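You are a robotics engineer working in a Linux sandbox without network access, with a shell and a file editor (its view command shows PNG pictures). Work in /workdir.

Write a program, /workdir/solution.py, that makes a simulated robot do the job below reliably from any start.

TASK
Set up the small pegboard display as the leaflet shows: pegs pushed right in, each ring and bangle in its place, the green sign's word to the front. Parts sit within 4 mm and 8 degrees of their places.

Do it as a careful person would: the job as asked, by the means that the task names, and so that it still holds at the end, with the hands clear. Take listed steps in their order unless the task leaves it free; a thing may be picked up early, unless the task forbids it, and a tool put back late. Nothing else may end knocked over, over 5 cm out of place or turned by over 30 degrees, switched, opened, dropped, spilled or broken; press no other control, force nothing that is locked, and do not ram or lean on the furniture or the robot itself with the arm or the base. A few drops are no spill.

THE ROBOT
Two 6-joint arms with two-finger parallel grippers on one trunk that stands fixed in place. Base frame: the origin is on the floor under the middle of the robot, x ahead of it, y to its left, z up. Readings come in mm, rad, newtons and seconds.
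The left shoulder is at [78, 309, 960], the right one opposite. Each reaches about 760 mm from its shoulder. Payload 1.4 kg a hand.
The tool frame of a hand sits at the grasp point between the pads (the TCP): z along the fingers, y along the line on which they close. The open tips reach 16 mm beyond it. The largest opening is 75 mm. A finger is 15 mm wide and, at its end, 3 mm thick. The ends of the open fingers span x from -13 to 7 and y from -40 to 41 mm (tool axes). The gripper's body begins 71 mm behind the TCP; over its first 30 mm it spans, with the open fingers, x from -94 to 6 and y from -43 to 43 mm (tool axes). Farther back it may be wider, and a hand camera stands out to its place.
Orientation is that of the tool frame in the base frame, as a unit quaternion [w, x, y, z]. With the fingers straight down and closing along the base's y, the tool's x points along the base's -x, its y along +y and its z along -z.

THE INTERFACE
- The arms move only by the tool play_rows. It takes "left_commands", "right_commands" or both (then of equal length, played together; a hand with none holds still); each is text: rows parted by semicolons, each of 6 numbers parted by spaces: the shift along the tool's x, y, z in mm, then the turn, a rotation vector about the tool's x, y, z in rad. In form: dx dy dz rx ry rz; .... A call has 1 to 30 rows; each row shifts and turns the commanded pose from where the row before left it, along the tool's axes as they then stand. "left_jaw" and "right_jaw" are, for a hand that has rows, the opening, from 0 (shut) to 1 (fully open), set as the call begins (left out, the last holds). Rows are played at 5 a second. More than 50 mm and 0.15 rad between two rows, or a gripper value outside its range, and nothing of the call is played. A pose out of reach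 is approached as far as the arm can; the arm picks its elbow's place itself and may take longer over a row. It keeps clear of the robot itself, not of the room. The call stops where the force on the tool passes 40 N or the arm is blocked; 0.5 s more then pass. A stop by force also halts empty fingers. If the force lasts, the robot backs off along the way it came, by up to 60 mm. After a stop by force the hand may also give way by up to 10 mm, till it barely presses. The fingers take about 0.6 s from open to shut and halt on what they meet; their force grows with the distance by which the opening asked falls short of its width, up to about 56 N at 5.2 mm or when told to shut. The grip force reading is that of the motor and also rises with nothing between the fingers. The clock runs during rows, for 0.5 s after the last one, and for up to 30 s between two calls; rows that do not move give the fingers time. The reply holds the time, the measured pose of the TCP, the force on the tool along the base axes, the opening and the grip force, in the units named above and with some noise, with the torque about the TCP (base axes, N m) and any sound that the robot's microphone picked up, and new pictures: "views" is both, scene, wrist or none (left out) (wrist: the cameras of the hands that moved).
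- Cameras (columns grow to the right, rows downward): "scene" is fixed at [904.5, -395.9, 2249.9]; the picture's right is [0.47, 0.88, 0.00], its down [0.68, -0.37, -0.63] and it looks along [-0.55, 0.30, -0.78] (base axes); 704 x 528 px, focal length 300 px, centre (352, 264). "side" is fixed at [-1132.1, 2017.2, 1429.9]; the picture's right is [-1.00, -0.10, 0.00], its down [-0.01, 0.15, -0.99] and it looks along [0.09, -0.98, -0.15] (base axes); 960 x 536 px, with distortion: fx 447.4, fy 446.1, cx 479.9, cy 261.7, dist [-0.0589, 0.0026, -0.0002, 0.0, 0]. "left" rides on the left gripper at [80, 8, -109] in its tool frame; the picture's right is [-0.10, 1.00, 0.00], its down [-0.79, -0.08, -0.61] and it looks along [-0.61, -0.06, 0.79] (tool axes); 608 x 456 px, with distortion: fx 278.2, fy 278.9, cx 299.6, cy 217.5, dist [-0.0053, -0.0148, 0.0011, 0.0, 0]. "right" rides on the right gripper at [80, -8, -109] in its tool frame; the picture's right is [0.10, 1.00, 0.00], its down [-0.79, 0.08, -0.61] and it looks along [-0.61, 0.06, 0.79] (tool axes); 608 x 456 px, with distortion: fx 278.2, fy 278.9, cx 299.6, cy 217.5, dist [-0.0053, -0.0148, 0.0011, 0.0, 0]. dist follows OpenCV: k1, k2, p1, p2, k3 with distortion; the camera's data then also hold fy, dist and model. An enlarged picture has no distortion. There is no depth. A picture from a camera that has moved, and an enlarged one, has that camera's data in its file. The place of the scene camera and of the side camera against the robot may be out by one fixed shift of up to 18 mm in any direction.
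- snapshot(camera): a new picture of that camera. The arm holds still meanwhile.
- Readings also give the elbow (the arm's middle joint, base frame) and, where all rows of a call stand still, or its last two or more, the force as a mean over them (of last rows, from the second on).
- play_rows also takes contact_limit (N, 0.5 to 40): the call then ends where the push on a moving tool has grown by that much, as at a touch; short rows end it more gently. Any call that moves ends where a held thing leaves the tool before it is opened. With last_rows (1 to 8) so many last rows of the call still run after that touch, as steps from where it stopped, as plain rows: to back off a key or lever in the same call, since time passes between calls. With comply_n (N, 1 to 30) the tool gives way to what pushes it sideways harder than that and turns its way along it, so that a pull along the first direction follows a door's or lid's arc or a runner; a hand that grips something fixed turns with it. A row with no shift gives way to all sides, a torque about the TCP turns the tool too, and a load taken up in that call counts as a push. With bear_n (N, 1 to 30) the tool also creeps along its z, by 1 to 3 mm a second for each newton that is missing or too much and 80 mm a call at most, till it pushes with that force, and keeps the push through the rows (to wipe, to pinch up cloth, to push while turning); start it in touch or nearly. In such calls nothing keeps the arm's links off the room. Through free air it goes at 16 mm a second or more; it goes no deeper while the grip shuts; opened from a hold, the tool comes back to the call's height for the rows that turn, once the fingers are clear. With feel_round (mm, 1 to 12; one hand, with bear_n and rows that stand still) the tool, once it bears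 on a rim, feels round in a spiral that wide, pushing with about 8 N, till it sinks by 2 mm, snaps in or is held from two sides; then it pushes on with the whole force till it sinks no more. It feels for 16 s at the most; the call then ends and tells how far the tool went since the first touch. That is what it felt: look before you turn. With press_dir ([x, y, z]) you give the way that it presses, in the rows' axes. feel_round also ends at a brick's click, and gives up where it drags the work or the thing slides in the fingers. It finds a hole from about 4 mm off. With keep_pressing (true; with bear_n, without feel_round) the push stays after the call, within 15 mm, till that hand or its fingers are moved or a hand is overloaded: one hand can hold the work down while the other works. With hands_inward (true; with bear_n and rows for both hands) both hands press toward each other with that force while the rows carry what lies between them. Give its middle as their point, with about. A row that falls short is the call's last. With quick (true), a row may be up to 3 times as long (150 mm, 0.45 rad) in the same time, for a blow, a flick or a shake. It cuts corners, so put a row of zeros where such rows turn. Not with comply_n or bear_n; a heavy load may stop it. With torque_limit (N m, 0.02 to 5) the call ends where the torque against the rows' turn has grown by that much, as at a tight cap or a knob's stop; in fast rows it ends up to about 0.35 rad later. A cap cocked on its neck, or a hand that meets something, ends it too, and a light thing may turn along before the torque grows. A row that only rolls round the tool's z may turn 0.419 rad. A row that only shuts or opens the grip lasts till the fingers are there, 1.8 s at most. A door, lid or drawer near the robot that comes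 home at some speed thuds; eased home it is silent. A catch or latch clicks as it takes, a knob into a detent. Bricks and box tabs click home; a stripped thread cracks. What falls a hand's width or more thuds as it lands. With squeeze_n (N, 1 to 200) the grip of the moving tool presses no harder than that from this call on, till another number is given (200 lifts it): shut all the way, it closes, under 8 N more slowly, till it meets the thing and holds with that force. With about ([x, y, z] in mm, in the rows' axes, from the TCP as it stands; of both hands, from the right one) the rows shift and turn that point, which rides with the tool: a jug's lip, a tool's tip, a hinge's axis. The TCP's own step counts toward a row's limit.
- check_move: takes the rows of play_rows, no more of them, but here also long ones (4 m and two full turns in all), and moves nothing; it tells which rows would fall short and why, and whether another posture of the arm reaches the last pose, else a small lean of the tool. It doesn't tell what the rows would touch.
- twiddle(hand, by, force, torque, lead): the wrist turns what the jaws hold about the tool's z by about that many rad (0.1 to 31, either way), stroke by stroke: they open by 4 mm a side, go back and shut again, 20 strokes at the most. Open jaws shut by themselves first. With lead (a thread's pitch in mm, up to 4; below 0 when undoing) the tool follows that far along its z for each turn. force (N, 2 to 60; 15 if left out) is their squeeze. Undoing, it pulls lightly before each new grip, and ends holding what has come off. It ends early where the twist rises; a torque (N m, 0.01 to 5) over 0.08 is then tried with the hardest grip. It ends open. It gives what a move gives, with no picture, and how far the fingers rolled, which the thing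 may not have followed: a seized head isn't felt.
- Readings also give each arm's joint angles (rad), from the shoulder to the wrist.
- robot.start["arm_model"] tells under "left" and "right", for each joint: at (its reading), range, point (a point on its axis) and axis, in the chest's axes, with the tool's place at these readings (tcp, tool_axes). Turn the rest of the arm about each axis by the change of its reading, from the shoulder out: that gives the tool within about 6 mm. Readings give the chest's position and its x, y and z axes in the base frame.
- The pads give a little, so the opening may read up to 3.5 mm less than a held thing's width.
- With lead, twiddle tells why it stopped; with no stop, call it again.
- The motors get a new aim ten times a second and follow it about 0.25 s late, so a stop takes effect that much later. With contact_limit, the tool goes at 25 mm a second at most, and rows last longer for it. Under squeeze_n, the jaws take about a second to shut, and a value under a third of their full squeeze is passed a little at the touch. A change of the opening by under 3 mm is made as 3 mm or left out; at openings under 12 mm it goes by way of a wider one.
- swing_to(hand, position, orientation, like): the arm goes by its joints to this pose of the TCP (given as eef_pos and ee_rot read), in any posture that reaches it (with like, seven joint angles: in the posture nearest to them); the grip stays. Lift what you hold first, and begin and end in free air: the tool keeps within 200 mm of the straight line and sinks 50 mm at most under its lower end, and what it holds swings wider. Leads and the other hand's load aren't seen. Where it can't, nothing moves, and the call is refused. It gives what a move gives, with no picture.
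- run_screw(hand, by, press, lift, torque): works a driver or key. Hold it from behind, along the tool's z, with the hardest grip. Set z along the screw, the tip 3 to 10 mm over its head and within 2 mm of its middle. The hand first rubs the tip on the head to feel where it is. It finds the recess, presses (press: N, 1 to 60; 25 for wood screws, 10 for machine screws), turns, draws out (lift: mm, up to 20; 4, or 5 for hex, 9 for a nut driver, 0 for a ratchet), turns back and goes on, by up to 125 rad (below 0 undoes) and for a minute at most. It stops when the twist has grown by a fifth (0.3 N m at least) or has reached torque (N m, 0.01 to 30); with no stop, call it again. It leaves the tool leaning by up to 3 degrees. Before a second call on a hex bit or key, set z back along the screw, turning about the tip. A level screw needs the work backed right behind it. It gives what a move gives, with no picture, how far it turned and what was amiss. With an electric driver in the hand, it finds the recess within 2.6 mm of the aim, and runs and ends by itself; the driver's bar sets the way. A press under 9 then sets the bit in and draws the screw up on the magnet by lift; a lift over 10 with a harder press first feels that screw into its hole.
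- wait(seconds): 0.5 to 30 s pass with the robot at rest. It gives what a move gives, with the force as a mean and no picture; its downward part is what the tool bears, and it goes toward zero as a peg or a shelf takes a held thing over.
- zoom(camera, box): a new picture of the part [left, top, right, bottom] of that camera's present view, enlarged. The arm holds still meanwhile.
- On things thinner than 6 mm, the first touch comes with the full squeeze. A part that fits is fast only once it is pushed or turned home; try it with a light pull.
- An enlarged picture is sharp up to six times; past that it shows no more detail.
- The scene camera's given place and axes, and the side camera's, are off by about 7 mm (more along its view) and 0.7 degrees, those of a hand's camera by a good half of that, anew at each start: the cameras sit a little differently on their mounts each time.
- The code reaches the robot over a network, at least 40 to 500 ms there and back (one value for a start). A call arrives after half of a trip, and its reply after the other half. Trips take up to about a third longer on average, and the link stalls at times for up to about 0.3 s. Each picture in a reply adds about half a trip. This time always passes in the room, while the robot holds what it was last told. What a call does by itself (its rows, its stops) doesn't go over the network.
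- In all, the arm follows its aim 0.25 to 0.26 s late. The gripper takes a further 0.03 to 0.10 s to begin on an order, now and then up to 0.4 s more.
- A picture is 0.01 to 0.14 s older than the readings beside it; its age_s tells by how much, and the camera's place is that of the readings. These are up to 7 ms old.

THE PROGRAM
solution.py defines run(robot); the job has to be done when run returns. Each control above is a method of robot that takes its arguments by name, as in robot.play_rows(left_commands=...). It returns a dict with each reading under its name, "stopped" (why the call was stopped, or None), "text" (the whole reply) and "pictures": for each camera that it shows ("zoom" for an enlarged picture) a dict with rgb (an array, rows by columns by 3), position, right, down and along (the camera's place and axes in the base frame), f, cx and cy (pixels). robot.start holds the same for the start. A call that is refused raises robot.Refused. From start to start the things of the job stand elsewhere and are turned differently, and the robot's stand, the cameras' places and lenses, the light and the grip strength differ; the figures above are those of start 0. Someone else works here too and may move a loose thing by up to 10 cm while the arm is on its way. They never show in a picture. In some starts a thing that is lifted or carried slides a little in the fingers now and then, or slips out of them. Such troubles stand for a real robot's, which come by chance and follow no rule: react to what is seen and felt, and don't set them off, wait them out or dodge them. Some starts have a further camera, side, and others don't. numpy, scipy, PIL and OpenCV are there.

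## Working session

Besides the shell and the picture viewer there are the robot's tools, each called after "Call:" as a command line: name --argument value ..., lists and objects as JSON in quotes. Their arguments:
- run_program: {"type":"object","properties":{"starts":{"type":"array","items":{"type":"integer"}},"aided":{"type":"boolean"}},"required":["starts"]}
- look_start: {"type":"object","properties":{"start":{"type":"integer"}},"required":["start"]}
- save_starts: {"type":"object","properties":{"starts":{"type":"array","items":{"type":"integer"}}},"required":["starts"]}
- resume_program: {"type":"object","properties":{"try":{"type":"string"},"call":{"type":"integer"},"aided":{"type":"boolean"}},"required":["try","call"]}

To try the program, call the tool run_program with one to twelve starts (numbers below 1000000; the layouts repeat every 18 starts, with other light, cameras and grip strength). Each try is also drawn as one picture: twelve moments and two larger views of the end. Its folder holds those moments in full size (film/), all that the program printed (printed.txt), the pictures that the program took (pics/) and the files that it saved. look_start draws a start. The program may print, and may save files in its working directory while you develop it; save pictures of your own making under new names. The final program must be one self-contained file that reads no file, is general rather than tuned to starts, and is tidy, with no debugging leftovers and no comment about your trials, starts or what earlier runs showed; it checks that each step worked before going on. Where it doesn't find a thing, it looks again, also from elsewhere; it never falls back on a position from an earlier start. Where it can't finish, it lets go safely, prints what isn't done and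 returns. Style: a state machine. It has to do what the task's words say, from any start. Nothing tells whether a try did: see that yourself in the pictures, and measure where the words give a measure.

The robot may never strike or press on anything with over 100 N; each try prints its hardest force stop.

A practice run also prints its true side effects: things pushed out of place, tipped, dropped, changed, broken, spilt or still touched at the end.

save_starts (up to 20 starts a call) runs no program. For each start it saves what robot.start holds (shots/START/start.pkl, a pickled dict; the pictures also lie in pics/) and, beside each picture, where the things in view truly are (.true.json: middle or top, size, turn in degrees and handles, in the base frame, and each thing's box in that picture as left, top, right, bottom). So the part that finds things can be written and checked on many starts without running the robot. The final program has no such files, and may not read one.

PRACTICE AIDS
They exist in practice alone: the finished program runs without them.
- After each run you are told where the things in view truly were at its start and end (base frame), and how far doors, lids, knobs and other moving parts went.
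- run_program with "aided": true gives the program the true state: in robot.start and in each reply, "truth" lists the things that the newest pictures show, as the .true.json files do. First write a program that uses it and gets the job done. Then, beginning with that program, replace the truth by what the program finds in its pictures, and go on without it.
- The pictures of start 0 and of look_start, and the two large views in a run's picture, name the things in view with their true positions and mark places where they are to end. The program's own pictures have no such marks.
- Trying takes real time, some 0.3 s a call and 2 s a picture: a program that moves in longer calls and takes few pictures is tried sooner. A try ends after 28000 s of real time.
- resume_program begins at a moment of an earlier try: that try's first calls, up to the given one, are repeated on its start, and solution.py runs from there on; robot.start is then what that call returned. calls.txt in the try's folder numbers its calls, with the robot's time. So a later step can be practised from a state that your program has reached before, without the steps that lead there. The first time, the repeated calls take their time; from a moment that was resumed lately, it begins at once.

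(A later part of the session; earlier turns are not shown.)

View /workdir/tmp/map.png

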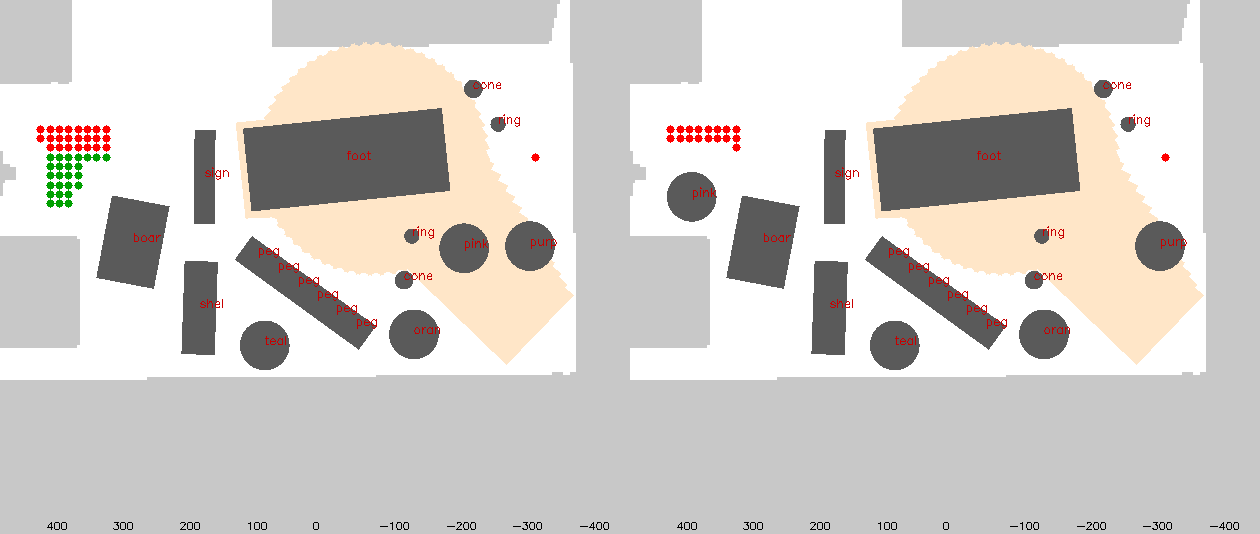

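View /workdir/runs/081_start226/film.png

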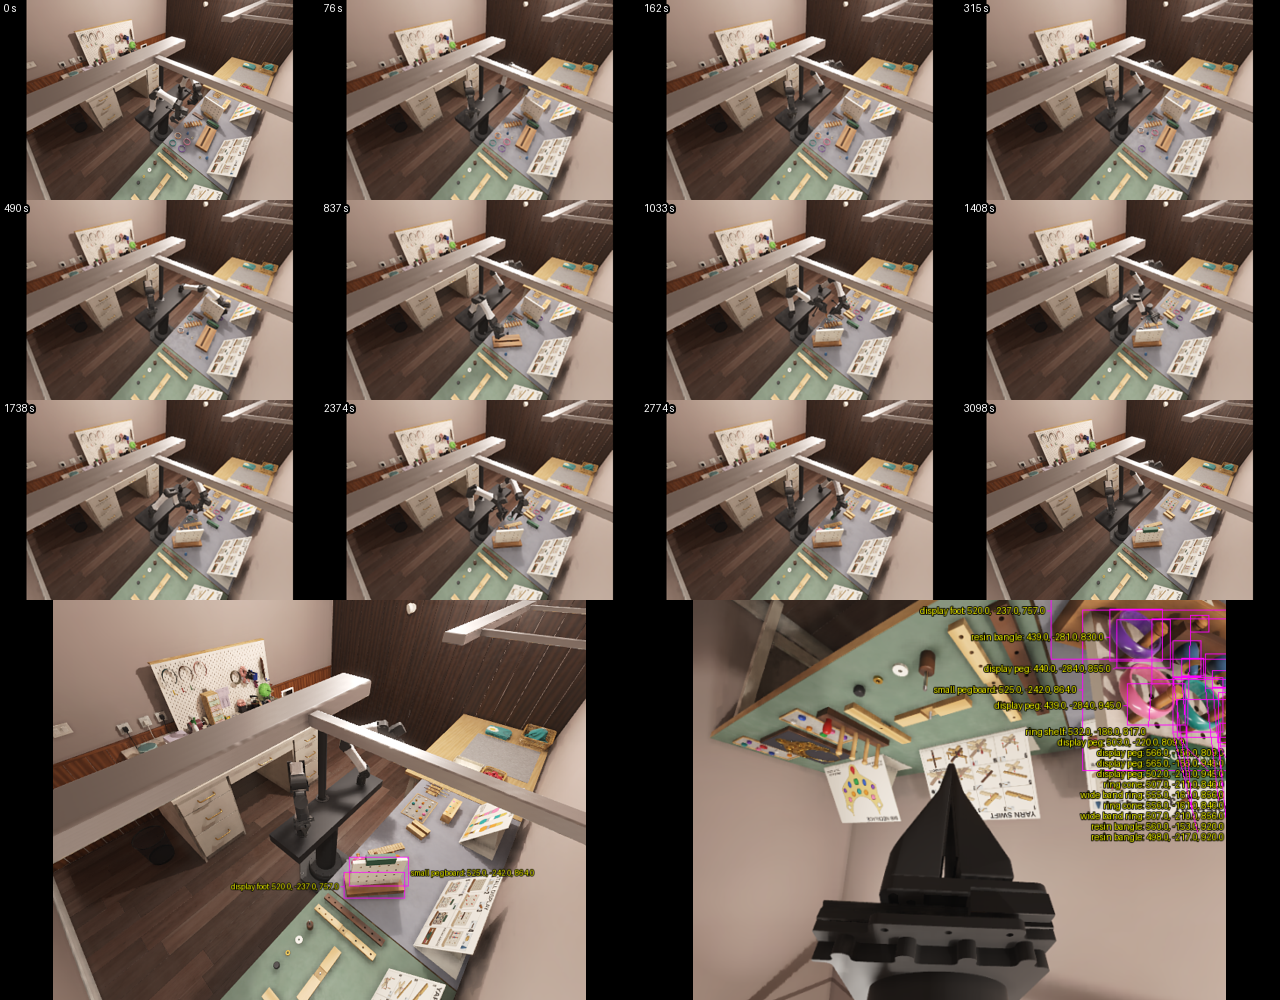

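```bash
cd /workdir; ls; wc -l dev/*.py; cat tmp/ed.py; cat dev/core.py
```

```text
dev
pics
runs
shots
solution.py
start0
tmp
   376 dev/act.py
   223 dev/cal.py
   624 dev/core.py
   127 dev/dbg.py
   193 dev/find.py
   784 dev/job.py
   773 dev/plan.py
    25 dev/rec.py
   257 dev/see.py
    39 dev/tmplook.py
    17 dev/tmpsurvey.py
    38 dev/tmpx.py
  3476 total
def sub(f,*pairs):
    p='/workdir/dev/'+f; s=open(p).read()
    for a,b in zip(pairs[::2],pairs[1::2]):
        assert s.count(a)==1,(s.count(a),a)
        s=s.replace(a,b)
    open(p,'w').write(s)
def cut(f,a,b,new):
    p='/workdir/dev/'+f; s=open(p).read(); i=s.index(a); j=s.index(b,i+1) if b else len(s)
    open(p,'w').write(s[:i]+new+s[j:])
import cv2
import numpy as np
from scipy.optimize import least_squares
from scipy.spatial.transform import Rotation

TABLE = 740.0
UP = np.array([0.0, 0.0, 1.0])
CORNERS = np.array([(x, y, z) for x in (-1, 1) for y in (-1, 1) for z in (-1, 1)], float)


# ---------------------------------------------------------------- geometry

def pose(R=None, p=None):
    T = np.eye(4)
    if R is not None:
        T[:3, :3] = R
    if p is not None:
        T[:3, 3] = p
    return T


def shift(x=0.0, y=0.0, z=0.0):
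    return pose(p=[x, y, z])


def rot(vector):
    return cv2.Rodrigues(np.asarray(vector, float))[0]


def log(R):
    return Rotation.from_matrix(R).as_rotvec()


def turn(axis, degrees):
    return pose(rot(np.eye(3)["xyz".index(axis)] * np.radians(degrees)))


def inv(T):
    return np.linalg.inv(T)


def apply(T, points):
    return np.asarray(points, float) @ T[:3, :3].T + T[:3, 3]


def moved(T, by):
    """The pose T shifted along the base axes."""
    return pose(p=by) @ T


def unit(v):
    return v / np.maximum(np.linalg.norm(v, axis=-1, keepdims=True), 1e-9)


def wrap(angle):
    return (angle + np.pi) % (2 * np.pi) - np.pi


def yaw_of(T):
    return np.degrees(np.arctan2(T[1, 0], T[0, 0]))


def angle_between(a, b):
    return np.degrees(np.arccos(np.clip(unit(a) @ unit(b), -1, 1)))


def differ(A, B, distance, degrees):
    """Whether two poses are farther apart than a distance or an angle."""
    return np.linalg.norm((A - B)[:3, 3]) > distance or np.linalg.norm(log(A[:3, :3].T @ B[:3, :3])) > np.radians(degrees)


def hand(heading, pitch, roll=0.0):
    """Tool orientation: fingers leaning by pitch from straight down toward the heading."""
    return turn("z", heading) @ turn("y", 180 - pitch) @ turn("z", roll)


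def between(A, B, step=4.0, angle=0.03):
    """Poses on the straight way from A (left out) to B."""
    w, d = log(A[:3, :3].T @ B[:3, :3]), B[:3, 3] - A[:3, 3]
    n = max(1, int(np.ceil(max(np.linalg.norm(d) / step, np.linalg.norm(w) / angle))))
    return [pose(A[:3, :3] @ rot(w * k / n), A[:3, 3] + d * k / n) for k in range(1, n + 1)]


# ---------------------------------------------------------------- kinematics

JOINTS = [0, 1, 3, 4, 5, 6]
LOW = np.array([-2.5, -1.535, 0.30, -1.535, 0.035, -2.059])
HIGH = np.array([2.5, 2.059, 3.054, 1.535, 3.106, 2.059])
SHOULDER, UPPER, FOREARM, CRANK, WRIST, REACH, OFFSET = 20.0, 264.0, 252.2, 0.2402, 74.0, 166.4, 44.0


def chain(base, q):
    """Joint points, joint axes and tool pose for joint angles q (..., 6) of an arm with this base pose."""
    q = np.asarray(q, float)
    c, s = np.cos(q[..., :1]), np.sin(q[..., :1])
    out, side = np.concatenate([c, s, 0 * c], -1), np.concatenate([-s, c, 0 * c], -1)

    def lean(a):
        return out * np.sin(a)[..., None] + UP * np.cos(a)[..., None]

    a = q[..., 1] + q[..., 2] + q[..., 3]
    shoulder = SHOULDER * out
    elbow = shoulder + UPPER * lean(q[..., 1])
    knuckle = elbow + FOREARM * lean(q[..., 1] + q[..., 2] - CRANK)
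    z1, x1 = lean(a), lean(a + np.pi / 2)
    wrist = knuckle + WRIST * z1
    c, s = np.sin(q[..., 4:5]), -np.cos(q[..., 4:5])
    y1, z = side * c + z1 * s, z1 * c - side * s
    c, s = np.cos(q[..., 5:]), np.sin(q[..., 5:])
    x, y = x1 * c + y1 * s, y1 * c - x1 * s
    T = np.zeros(q.shape[:-1] + (4, 4))
    T[..., :3, :] = np.stack([x, y, z, wrist + REACH * z + OFFSET * x], -1)
    T[..., 3, 3] = 1
    points = np.stack([0 * out, shoulder, elbow, knuckle, wrist, wrist], -2)
    return apply(base, points), np.stack([UP + 0 * out, side, side, side, x1, z], -2) @ base[:3, :3].T, base @ T


def forward(base, q):
    return chain(base, q)[2]


def jacobian(base, q, point=None):
    points, axes, T = chain(base, q)
    point = T[:3, 3] if point is None else point
    return np.vstack([np.cross(axes, point - points).T, axes.T])


def inverse(base, T):
    """Joint angles for tool poses T (..., 4, 4); out of reach they break the elbow's limit."""
    T = inv(base) @ T
    x, z = T[..., :3, 0], T[..., :3, 2]
    w = T[..., :3, 3] - REACH * z - OFFSET * x
    q0 = np.arctan2(w[..., 1], w[..., 0])
    out = np.stack([np.cos(q0), np.sin(q0), 0 * q0], -1)
    side = np.cross(UP, out)
    b = np.arcsin(np.clip(-(z * side).sum(-1), -1, 1))
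    a = np.arctan2((z * out).sum(-1), z[..., 2])
    z1 = out * np.sin(a)[..., None] + UP * np.cos(a)[..., None]
    y1 = side * np.cos(b)[..., None] + z1 * np.sin(b)[..., None]
    q5 = np.arctan2((x * y1).sum(-1), (x * np.cross(side, z1)).sum(-1))
    k = w - WRIST * z1
    r, h = (k * out).sum(-1) - SHOULDER, k[..., 2]
    bend = np.arccos(np.clip((r * r + h * h - UPPER ** 2 - FOREARM ** 2) / (2 * UPPER * FOREARM), -1, 1))
    q1 = np.arctan2(r, h) - np.arctan2(FOREARM * np.sin(bend), UPPER + FOREARM * np.cos(bend))
    return np.stack([q0, q1, bend + CRANK, wrap(a - q1 - bend - CRANK), b + np.pi / 2, q5], -1)


def slack(q):
    """Distance in rad from the nearest joint limit; the stretched elbow counts as one."""
    return np.minimum(q - LOW - [0, 0, 0.15, 0, 0.1, 0], HIGH - q - [0, 0, 0, 0, 0.1, 0]).min(-1)


def gravity(base, q):
    """Torque (N m) of the arm's own weight on each joint."""
    points, axes, T = chain(base, q)
    tool = T[..., :3, 3] - 30 * T[..., :3, 0] - 100 * T[..., :3, 2]
    middles = [(points[..., i, :] + points[..., i + 1, :]) / 2 for i in range(1, 5)] + [tool]
    torque = np.zeros(np.shape(q))
    for last, (mass, middle) in enumerate(zip((1.2, 1.0, 0.45, 0.4, 0.7), middles), 1):
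        arm = np.cross(middle[..., None, :] - points, -9.81e-3 * mass * UP)
        torque += (arm * axes).sum(-1) * (np.arange(6) <= last)
    return torque


# ---------------------------------------------------------------- collision model

FIN = np.array([(x, 0.9 * r - 2, z, r) for x, z, r in (
    (-3, 12, 4), (2, 12, 4), (-8, 3, 5), (1, 3, 5), (-14, -9, 6), (0, -9, 6), (-22, -22, 7), (-2, -22, 7), (-33, -30, 9),
    (-3, -37, 9), (-48, -42, 10), (-27, -55, 11), (-5, -55, 11), (-82, -67, 12), (-65, -55, 12))]
    + [(-89, 4, -66, 6), (-89, 20, -66, 6)])
PALM = np.array([(x, y, -82, 13) for x in (-82, -58, -32, -7) for y in (-31, 0, 31)]
                + [(-44, 0, -115, 32), (-44, 0, -150, 32), (-44, 0, -180, 32), (-82, 0, -102, 15),
                   (20, 0, -105, 13), (55, 0, -115, 13), (96, 0, -126, 24)], float)
# Radii of the spheres along the upper arm, the forearm and the wrist.
LINKS = [45] * 4 + [40] * 7 + [42, 30]


def hand_balls(gap):
    """Spheres (x, y, z, radius) in the tool frame that stand for the gripper and its camera."""
    fin = FIN + [0, gap / 2, 0, 0]
    return np.vstack([fin * [1, -1, 1, 1], fin, PALM])


def arm_balls(base, q, balls):
    """Centres (..., n, 3) and radii of the arm's spheres together with the tool's spheres."""
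    points, axes, T = chain(base, q)
    shoulder, elbow, knuckle, wrist = (points[..., i, :] for i in (1, 2, 3, 4))
    links = ([shoulder + (elbow - shoulder) * t for t in (0.1, 0.4, 0.7, 1.0)]
             + [elbow + (knuckle - elbow) * t for t in np.linspace(0.25, 1, 7)]
             + [wrist - 62 * axes[..., 4, :], (wrist + knuckle) / 2 - 45 * axes[..., 4, :]])
    tool = balls[:, :3] @ np.swapaxes(T[..., :3, :3], -1, -2) + T[..., None, :3, 3]
    return np.concatenate([np.stack(links, -2), tool], -2), np.r_[LINKS, balls[:, 3]]


class Box:
    """A solid box, given by the pose of its middle and its half size."""

    def __init__(self, T, half):
        self.pose, self.half = T, np.array(half, float)
        span = np.abs(T[:3, :3]) @ self.half
        self.low, self.high = T[:3, 3] - span, T[:3, 3] + span

    def beyond(self, local):
        return np.abs(local) - self.half

    def distance(self, points):
        d = np.moveaxis(self.beyond((points - self.pose[:3, 3]) @ self.pose[:3, :3]), -1, 0).copy()
        return np.linalg.norm(np.maximum(d, 0), axis=0) + np.minimum(d.max(0), 0)

    def balls(self, radius):
        """Spheres that fill the solid."""
        radius = min(radius, max(self.half))
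        ticks = [np.linspace(-1, 1, int(np.ceil(max(h - radius, 0) * 1.6 / radius)) + 1) * max(h - radius, 0)
                 for h in self.half]
        grid = apply(self.pose, np.stack(np.meshgrid(*ticks), -1).reshape(-1, 3))
        return np.c_[grid, np.full(len(grid), radius)][self.distance(grid) < 0]

    def crossing(self, eye, points):
        """Where the lines from the eye (0) to the points (1) enter and leave the box."""
        start = apply(inv(self.pose), eye)
        way = apply(inv(self.pose), points) - start
        way = np.where(np.abs(way) < 1e-9, 1e-9, way)
        a, b = (-self.half - start) / way, (self.half - start) / way
        return np.maximum(np.minimum(a, b).max(1), 0), np.minimum(np.maximum(a, b).min(1), 0.995)

    def hides(self, eye, points):
        """Which points have the solid between them and the eye."""
        return np.less(*self.crossing(eye, points))


class Can(Box):
    """A cylinder about z, which may have a bore."""
    bore = -np.inf

    def bored(self, radius):
        self.bore = radius
        return self

    def beyond(self, local):
        r = np.hypot(local[..., 0], local[..., 1])
        return np.stack([np.maximum(r - self.half[0], self.bore - r), np.abs(local[..., 2]) - self.half[2]], -1)

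    def hides(self, eye, points):
        hit = super().hides(eye, points)
        if hit.any():
            along = np.linspace(*self.crossing(eye, points[hit]), 24)[..., None]
            hit[hit] = (self.distance(eye + along * (points[hit] - eye)) < 0).any(0)
        return hit


def distances(centres, radii, solids):
    """Least distance of spheres (..., n) from each of the solids (..., k); far ones count as 30 mm away."""
    flat = centres.reshape(-1, len(radii), 3)
    low, high = flat.min(0) - radii[:, None] - 30, flat.max(0) + radii[:, None] + 30
    found = np.full(centres.shape[:-2] + (len(solids),), 30.0)
    for k, solid in enumerate(solids):
        near = np.all((solid.high > low) & (solid.low < high), 1)
        if near.any():
            found[..., k] = (solid.distance(centres[..., near, :]) - radii[near]).min(-1)
    return found


def least_distance(centres, radii, solids):
    return distances(centres, radii, solids).min(-1, initial=30.0)


TRUNK = [Box(shift(0, 0, 830), (162, 520, 28)), Box(shift(-60, 0, 1200), (55, 70, 330)),
         Box(shift(60, 300, 900), (50, 50, 65)), Box(shift(60, -300, 900), (50, 50, 65))]
# What the trunk's platform hides from a camera.
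PLATFORM = Box(shift(0, 0, 830), (188, 520, 28))


# ---------------------------------------------------------------- one arm

class Trouble(Exception):
    """A step could not be done as planned."""


BAND = np.array([3.0, 12.5, 6.0, 11.0, 7.5, 5.5]) / 1000
STIFFNESS = np.array([80.0, 80.0, 80.0, 10.0, 10.0, 10.0])
# The largest steady offset (rad) between a joint's command and its reading that comes about in free air.
BIAS = 0.036
SWEEP = np.array([1.0, 1.0, 1.0, 0.7, 0.5, 0.3])


class Arm:
    """One arm. Poses given to it and taken from it are true ones: readings plus the calibrated errors."""

    def __init__(self, robot, name):
        self.robot, self.name = robot, name
        self.sign = 1 if name == "left" else -1
        self.base = self.stand = shift(60.0, 300.0 * self.sign, round(robot.start["chest position"][2]))
        self.offset, self.play, self.flex = np.zeros(6), np.zeros(6), np.zeros(6)
        self.bias, self.way = np.zeros(6), np.zeros(6)
        self.other, self.read, self.grey = None, None, np.zeros(3)
        self.load, self.forces, self.routes, self.synchronous = np.zeros((0, 4)), {}, 0, True
        self.update(robot.start)
        self.command = forward(self.stand, self.read)
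        picture = robot.start["pictures"][name]
        self.mount = inv(self.command) @ camera_pose(picture)

    def update(self, reply):
        q = np.array(reply[self.name + "_joint angles"])[JOINTS]
        if self.name == "left":
            q = q * [-1, 1, 1, 1, -1, -1] + [0, 0, 0, 0, np.pi, 0]
        w, x, y, z = reply[self.name + "_ee_rot"]
        T = forward(self.stand, q)
        miss = np.r_[reply[self.name + "_eef_pos"] - T[:3, 3],
                     log(Rotation.from_quat([x, y, z, w]).as_matrix() @ T[:3, :3].T)]
        weight = np.array([10, 10, 10, 1500, 1500, 1500.0])
        rows = np.vstack([jacobian(self.stand, q) * weight[:, None], np.eye(6) * 2500])
        q = q + np.linalg.lstsq(rows, np.r_[miss * weight, np.zeros(6)], rcond=None)[0]
        if self.read is not None:
            self.way = np.clip(self.way + (q - self.read) / 0.003, -1, 1)
        self.read = q
        self.gap = reply[self.name + "_finger_gap"]
        self.force = np.array(reply.get(self.name + "_mean force", reply[self.name + "_force"]))

    def effort(self, q):
        """Joint torques (N m) for the forces that the tool is to exert: (point of the tool, force) by name."""
        points, axes, T = chain(self.base, q)
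        torque = np.zeros(np.shape(q))
        for point, force in self.forces.values():
            torque += (np.cross((T[..., :3, :3] @ point + T[..., :3, 3])[..., None, :] - points, force) * axes).sum(-1)
        return torque / 1000

    def strain(self, q, way, effort=None):
        """The side of its backlash that each joint lies on, and the torque on it."""
        torque = gravity(self.base, q) - (self.effort(q) if effort is None else effort)
        return np.clip(torque / [0.1, 0.1, 0.1, 0.03, 0.03, 0.03] - way, -1, 1), torque

    def error(self, q, way, effort=None):
        side, torque = self.strain(q, way, effort)
        return self.offset + self.play * side + self.flex * torque

    def aim(self, read):
        """The command under which the joints stay at these readings."""
        return read + self.bias + self.effort(read) / STIFFNESS

    @property
    def lag(self):
        """How far the command lies beyond what holds the joints where they are."""
        return inverse(self.stand, self.command) - self.aim(self.read)

    @property
    def q(self):
        return self.read + self.error(self.read, self.way)

    @property
    def pose(self):
        return forward(self.base, self.q)

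    def to_read(self, q, way=0.0):
        return q - self.error(q, way)

    def solve(self, T):
        return inverse(self.base, T)

    def room(self, q):
        """How far true joint angles q are from the limits, which hold for the readings."""
        return slack(self.to_read(q))

    def clearances(self, q, solids, gap=None, load=None):
        """Distances (mm) of the arm and what it holds from the table, the trunk, its own shoulder and each solid."""
        balls = hand_balls(self.gap if gap is None else gap)
        centres, radii = arm_balls(self.base, q, np.vstack([balls, self.load if load is None else load]))
        table, others = (centres[..., 2] - radii).min(-1) - TABLE + 3, distances(centres, radii, solids)
        centres, radii = arm_balls(self.stand, self.to_read(q), balls)
        own = np.linalg.norm(centres[..., len(LINKS):, None, :] - centres[..., None, :2, :], axis=-1) - balls[:, 3:] - radii[:2]
        robot = [table, least_distance(centres[..., 4:, :], radii[4:] + 14 * (radii[4:] > 35), TRUNK), own.min((-1, -2))]
        return np.concatenate([np.stack(robot, -1), others], -1)

    def clearance(self, q, solids, gap=None, load=None):
        return self.clearances(q, solids, gap, load).min(-1)

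    def apart(self, q, gap=None, load=None, other=None):
        """Least distance from the other arm."""
        load = self.load if load is None else load
        mine, r = arm_balls(self.base, q, np.vstack([hand_balls(self.gap if gap is None else gap), load]))
        o = self.other
        theirs, s = arm_balls(o.base, o.q if other is None else other, np.vstack([hand_balls(o.gap), o.load]))
        square = (mine ** 2).sum(-1)[..., None] + (theirs ** 2).sum(-1) - 2 * mine @ theirs.T
        return (np.sqrt(np.maximum(square, 0)) - r[:, None] - s).min((-1, -2))

    def route(self, goal, solids, margin=18.0, upright=None):
        """A free way through joint space to the goal, as a list of corners."""
        start = self.q

        def free(q):
            return np.c_[self.clearances(q, solids), self.apart(q) - 15]

        ends = np.array([start, goal])
        near = free(ends) - 2
        if upright is not None:
            least_upright = min(0.9, (forward(self.base, ends)[:, 2, :3] @ upright).min() - 0.05)

        def advance(a, b):
            """The farthest free point on the straight way from a to b."""
            line = np.linspace(a, b, int(np.abs(b - a).max() / 0.025) + 2)
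            for first in range(1, len(line), 24):
                q = line[first:first + 24]
                need = np.minimum(margin, (near + 60 * np.abs(q[:, None] - ends).max(-1, keepdims=True)).min(1))
                barred = np.any(free(q) < need, 1)
                if upright is not None:
                    barred |= forward(self.base, q)[:, 2, :3] @ upright < least_upright
                if barred.any():
                    return line[max(first + barred.argmax() - 3, 0)]
            return b

        def grow(tree, aim):
            way = min(tree, key=lambda w: np.linalg.norm((w[-1] - aim) * SWEEP))
            tree.append(way + [advance(way[-1], aim)])
            return tree[-1]

        def shortened(way):
            """Leaves out the corners that are not needed."""
            if len(way) < 3:
                return way
            k = next(k for k in range(len(way) - 1, 0, -1) if k == 1 or advance(way[0], way[k]) is way[k])
            return way[:1] + shortened(way[k:])

        if advance(start, goal) is goal:
            return [goal]
        random = np.random.default_rng(self.routes)
        trees, self.routes = [[[start]], [[goal]]], self.routes + 1
        for spread in np.geomspace(0.15, 1.0, 24):
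            vias = start + (goal - start) * random.uniform(0, 1, (60, 1)) + random.normal(0, spread, (60, 6))
            shifted = np.tile(forward(self.base, ends), (30, 1, 1))
            shifted[:, :3, 3] += random.normal((-50, 0, 120), 150, (60, 3)) * (spread + 0.15)
            vias = random.permutation(np.vstack([vias, self.solve(shifted)]))
            vias = vias[(self.room(vias) > 0.05) & (free(vias).min(1) > margin + 2)]
            for k, via in enumerate(vias[:30]):
                out = grow(trees[k % 2], via)
                back = grow(trees[1 - k % 2], out[-1])
                if back[-1] is out[-1]:
                    way = (out + back[-2::-1])[::1 - 2 * (k % 2)]
                    halves = [q for a, b in zip(way, way[1:]) for q in (a, (a + b) / 2)]
                    return shortened(halves + [goal])[1:]
            margin = max(margin - 0.5, 10.0)
        raise Trouble("no free way for the %s arm" % self.name)

    def rows(self, commands):
        """Text rows that take the commanded pose through the given commanded joint angles."""
        text, self.played = [], [self.command]
        for T in forward(self.stand, np.clip(commands, LOW + 0.004, HIGH - 0.004)):
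            step = inv(self.command) @ T
            row = np.r_[step[:3, 3].round(3), log(step[:3, :3]).round(6)]
            self.command = self.command @ pose(rot(row[3:]), row[:3])
            self.played.append(self.command)
            text.append(" ".join("%.6f" % v for v in row))
        return "; ".join(text)

    def spaced(self, commands, step, start=None):
        """Commanded joint angles, evenly spaced so that no row is longer than the step."""
        path = [inverse(self.stand, self.command) if start is None else start]
        for q in commands:
            path += list(np.linspace(path[-1], q, int(np.abs(q - path[-1]).max() / 0.01) + 2)[1:])
        path = np.array(path)
        T = forward(self.stand, path)
        travel = np.linalg.norm(np.diff(T[:, :3, 3], axis=0), axis=1) / step
        swing = np.linalg.norm(np.diff(T[:, :3, :3], axis=0), axis=(1, 2)) / np.sqrt(2) / 0.12
        length = np.r_[0, np.cumsum(np.maximum(np.maximum(travel, swing), np.abs(np.diff(path, axis=0)).max(1) / 0.15))]
        n = max(1, int(np.ceil(length[-1])))
        ticks = np.arange(1, n + 1, dtype=float)
        if n > 2:
            ticks = np.r_[0.4, ticks[:-1], n - 0.5, n - 0.15, n]
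        return np.stack([np.interp(ticks * length[-1] / n, length, path[:, j]) for j in range(6)], -1)

    def primed(self, commands, step):
        """Like spaced, but the first command, which takes up the slack of the joints, gets rows of its own."""
        return np.vstack([self.spaced(commands[:1], 20.0), self.spaced(commands, step, commands[0])])

    def send(self, commands, **options):
        """Plays commanded joint angles; tells whether all of them ran."""
        if "jaw" in options:
            options[self.name + "_jaw"] = float(np.clip(options.pop("jaw") / 75.0, 0, 1))
        for first in range(0, len(commands), 30):
            options[self.name + "_commands"] = self.rows(commands[first:first + 30])
            try:
                reply = self.robot.play_rows(**options)
            except self.robot.Refused as refusal:
                self.command = self.played[0]
                raise Trouble("the %s arm refuses: %s" % (self.name, refusal))
            if not self.take(reply):
                return False
        return True

    def take(self, reply):
        self.update(reply)
        self.other.update(reply)
        self.reply = reply
        self.synchronous &= np.linalg.norm(self.force) < 19
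        if reply["stopped"] or "reach" in reply["text"]:
            self.command, self.synchronous = forward(self.stand, self.read), False
            return False
        return True

    def synchronise(self):
        """After a stop or a hard push the robot's commanded pose is known only roughly; this sets it anew."""
        self.bias = np.clip(self.bias, -BIAS / 3, BIAS / 3)
        self.command = forward(self.stand, self.aim(self.read))
        x, y, z, w = Rotation.from_matrix(self.command[:3, :3]).as_quat()
        try:
            reply = self.robot.swing_to(hand=self.name, position=self.command[:3, 3].tolist(), orientation=[w, x, y, z],
                                        like=self.reply[self.name + "_joint angles"])
        except self.robot.Refused:
            return
        self.synchronous = self.take(reply)

    def learn(self, change):
        """Corrects the steady offsets of the joints."""
        self.bias = np.clip(self.bias + change, -BIAS, BIAS)
        self.synchronous &= np.abs(self.bias).max() < BIAS

    def lead(self, path):
        """Commands for the start and the end of each step of a path: each joint is led in the way that it goes."""
        way, last, commands = self.way.copy(), self.q, []
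        for q in path:
            way = np.clip(way + (q - last) / 0.003, -1, 1)
            commands += [self.aim(self.to_read(end, way)) + BAND * way for end in (last, q)]
            last = q
        return commands, way

    def follow(self, path, step=35.0, learn=0.5, **options):
        """Moves through true joint angles; tells whether it got to the end without a stop."""
        dense = [self.q]
        for q in path:
            dense += list(np.linspace(dense[-1], q, int(np.abs(q - dense[-1]).max() / 0.03) + 2)[1:])
        commands, way = self.lead(dense[1:])
        before = self.read
        if not self.send(self.primed(commands, step), **options):
            return False
        sure = (np.abs(way) == 1) & (np.abs(self.read - before) > 0.01)
        self.learn(np.where(sure, learn * (self.lag - BAND * way), 0))
        self.way = np.where(sure, way, self.way)
        return True

    def line(self, goal, step=20.0, **options):
        """Moves the tool straight to a pose."""
        path = self.solve(np.array(between(self.pose, goal, 8.0, 0.05)))
        if self.room(path).min() < min(-0.02, self.room(self.q) - 0.02):
            raise Trouble("the %s arm does not reach" % self.name)
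        return self.follow(path, step, **options)

    def go(self, goal, solids, step=40.0, **options):
        """Moves by a free way to a pose or to true joint angles."""
        goal = self.solve(goal) if np.ndim(goal) == 2 else np.asarray(goal, float)
        if self.room(goal) < -0.02:
            raise Trouble("the %s arm does not reach" % self.name)
        self.escape(solids)
        for _ in range(2):
            if not self.follow(self.route(goal, solids, **options), step):
                break
            short = self.short_of(forward(self.base, goal))
            if (short or not self.synchronous) and self.clearance(self.q, solids) > 15:
                self.synchronise()
            if not short:
                return
        raise Trouble("the %s arm was held up on its way" % self.name)

    def short_of(self, goal):
        return np.linalg.norm(self.pose[:3, 3] - goal[:3, 3]) > 28

    def escape(self, solids):
        """Steps straight away from what the arm is touching or nearly touching."""
        for _ in range(4):
            T = self.pose
            ways = unit(np.array([UP, -T[:3, 2], UP - T[:3, 2], (-1, 0, 0), (-1, 0, 1), (0, 1, 1), (0, -1, 1), (1, 0, 1)]))
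            q = self.solve(np.array([[moved(T, d * way) for d in (0, 5, 10, 16)] for way in ways]))
            free = np.minimum(self.clearance(q, solids), 12) - 100 * (self.room(q) < min(0, self.room(self.q)) - 0.01)
            k = int(free.sum(1).argmax())
            if free[k, 0] > 3 or free[k, -1] < free[k, 0] + 2 or not self.line(moved(T, 16 * ways[k]), 8.0):
                return

    def rest(self, rows=0, **options):
        """Takes the lead off all joints, so that friction holds the arm where it is, and waits for some rows."""
        return self.send(list(self.spaced([self.aim(self.read)], 10.0)) + [self.aim(self.read)] * rows, **options)

    def settle(self, goal, point=(0, 0, 0), tolerance=0.7, lever=40.0, weights=None, tries=14):
        """Nudges single joints until a point of the tool is where the goal pose has it."""
        scale = np.diag([1, 1, 1, lever, lever, lever])
        if weights is not None:
            scale[:3, :3] = weights
        extra, misses = np.full(6, -0.002), []
        for _ in range(tries):
            T = self.pose
            here = apply(T, point)
            miss = scale @ np.r_[apply(goal, point) - here, log(goal[:3, :3] @ T[:3, :3].T)]
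            misses.append(np.linalg.norm(miss))
            if misses[-1] < tolerance or (len(misses) > 4 and min(misses[-4:]) > max(0.8 * misses[-5], 2.0)):
                break
            rows = scale @ jacobian(self.base, self.q, here)
            choices = []
            for mask in SUBSETS:
                step = np.zeros(6)
                step[mask] = np.linalg.lstsq(rows[:, mask], miss, rcond=None)[0]
                noise = (0.0012 * np.linalg.norm(rows[:, mask])) ** 2
                choices.append((np.sum((miss - rows @ step) ** 2) + 0.5 * noise + 1e3 * step @ step, step))
            step = min(choices, key=lambda c: c[0])[1]
            way, before = np.sign(step), self.read
            backlash = self.error(before, np.where(way == 0, self.way, way)) - self.error(before, self.way)
            commands = [self.aim(before + part - backlash) + way * (BAND + extra) for part in (0, step)]
            if not self.send(self.primed(commands, 10.0)):
                return np.inf
            went = (self.read - before) * way
            short = np.abs(step - backlash) - went
            extra += np.where(way != 0, np.clip(np.where(went < 0.0005, 0.002, 0.5 * short), -0.002, 0.003), 0)
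            self.learn(np.where((way != 0) & (went > 0.001), 0.25 * (self.lag - BAND * way), 0))
        else:
            T = self.pose
            miss = scale @ np.r_[apply(goal, point) - apply(T, point), log(goal[:3, :3] @ T[:3, :3].T)]
        return np.linalg.norm(miss)

    def grip(self, gap, squeeze=200, rows=5):
        """Sets the fingers while the arm stands still."""
        self.rest(rows, jaw=gap, squeeze_n=squeeze)


SUBSETS = [np.array([bool(n >> j & 1) for j in range(6)]) for n in range(1, 64)]


def camera_pose(picture):
    axes = np.array([picture["right"], picture["down"], picture["along"]]).T
    return pose(Rotation.from_matrix(axes).as_matrix(), picture["position"])
```

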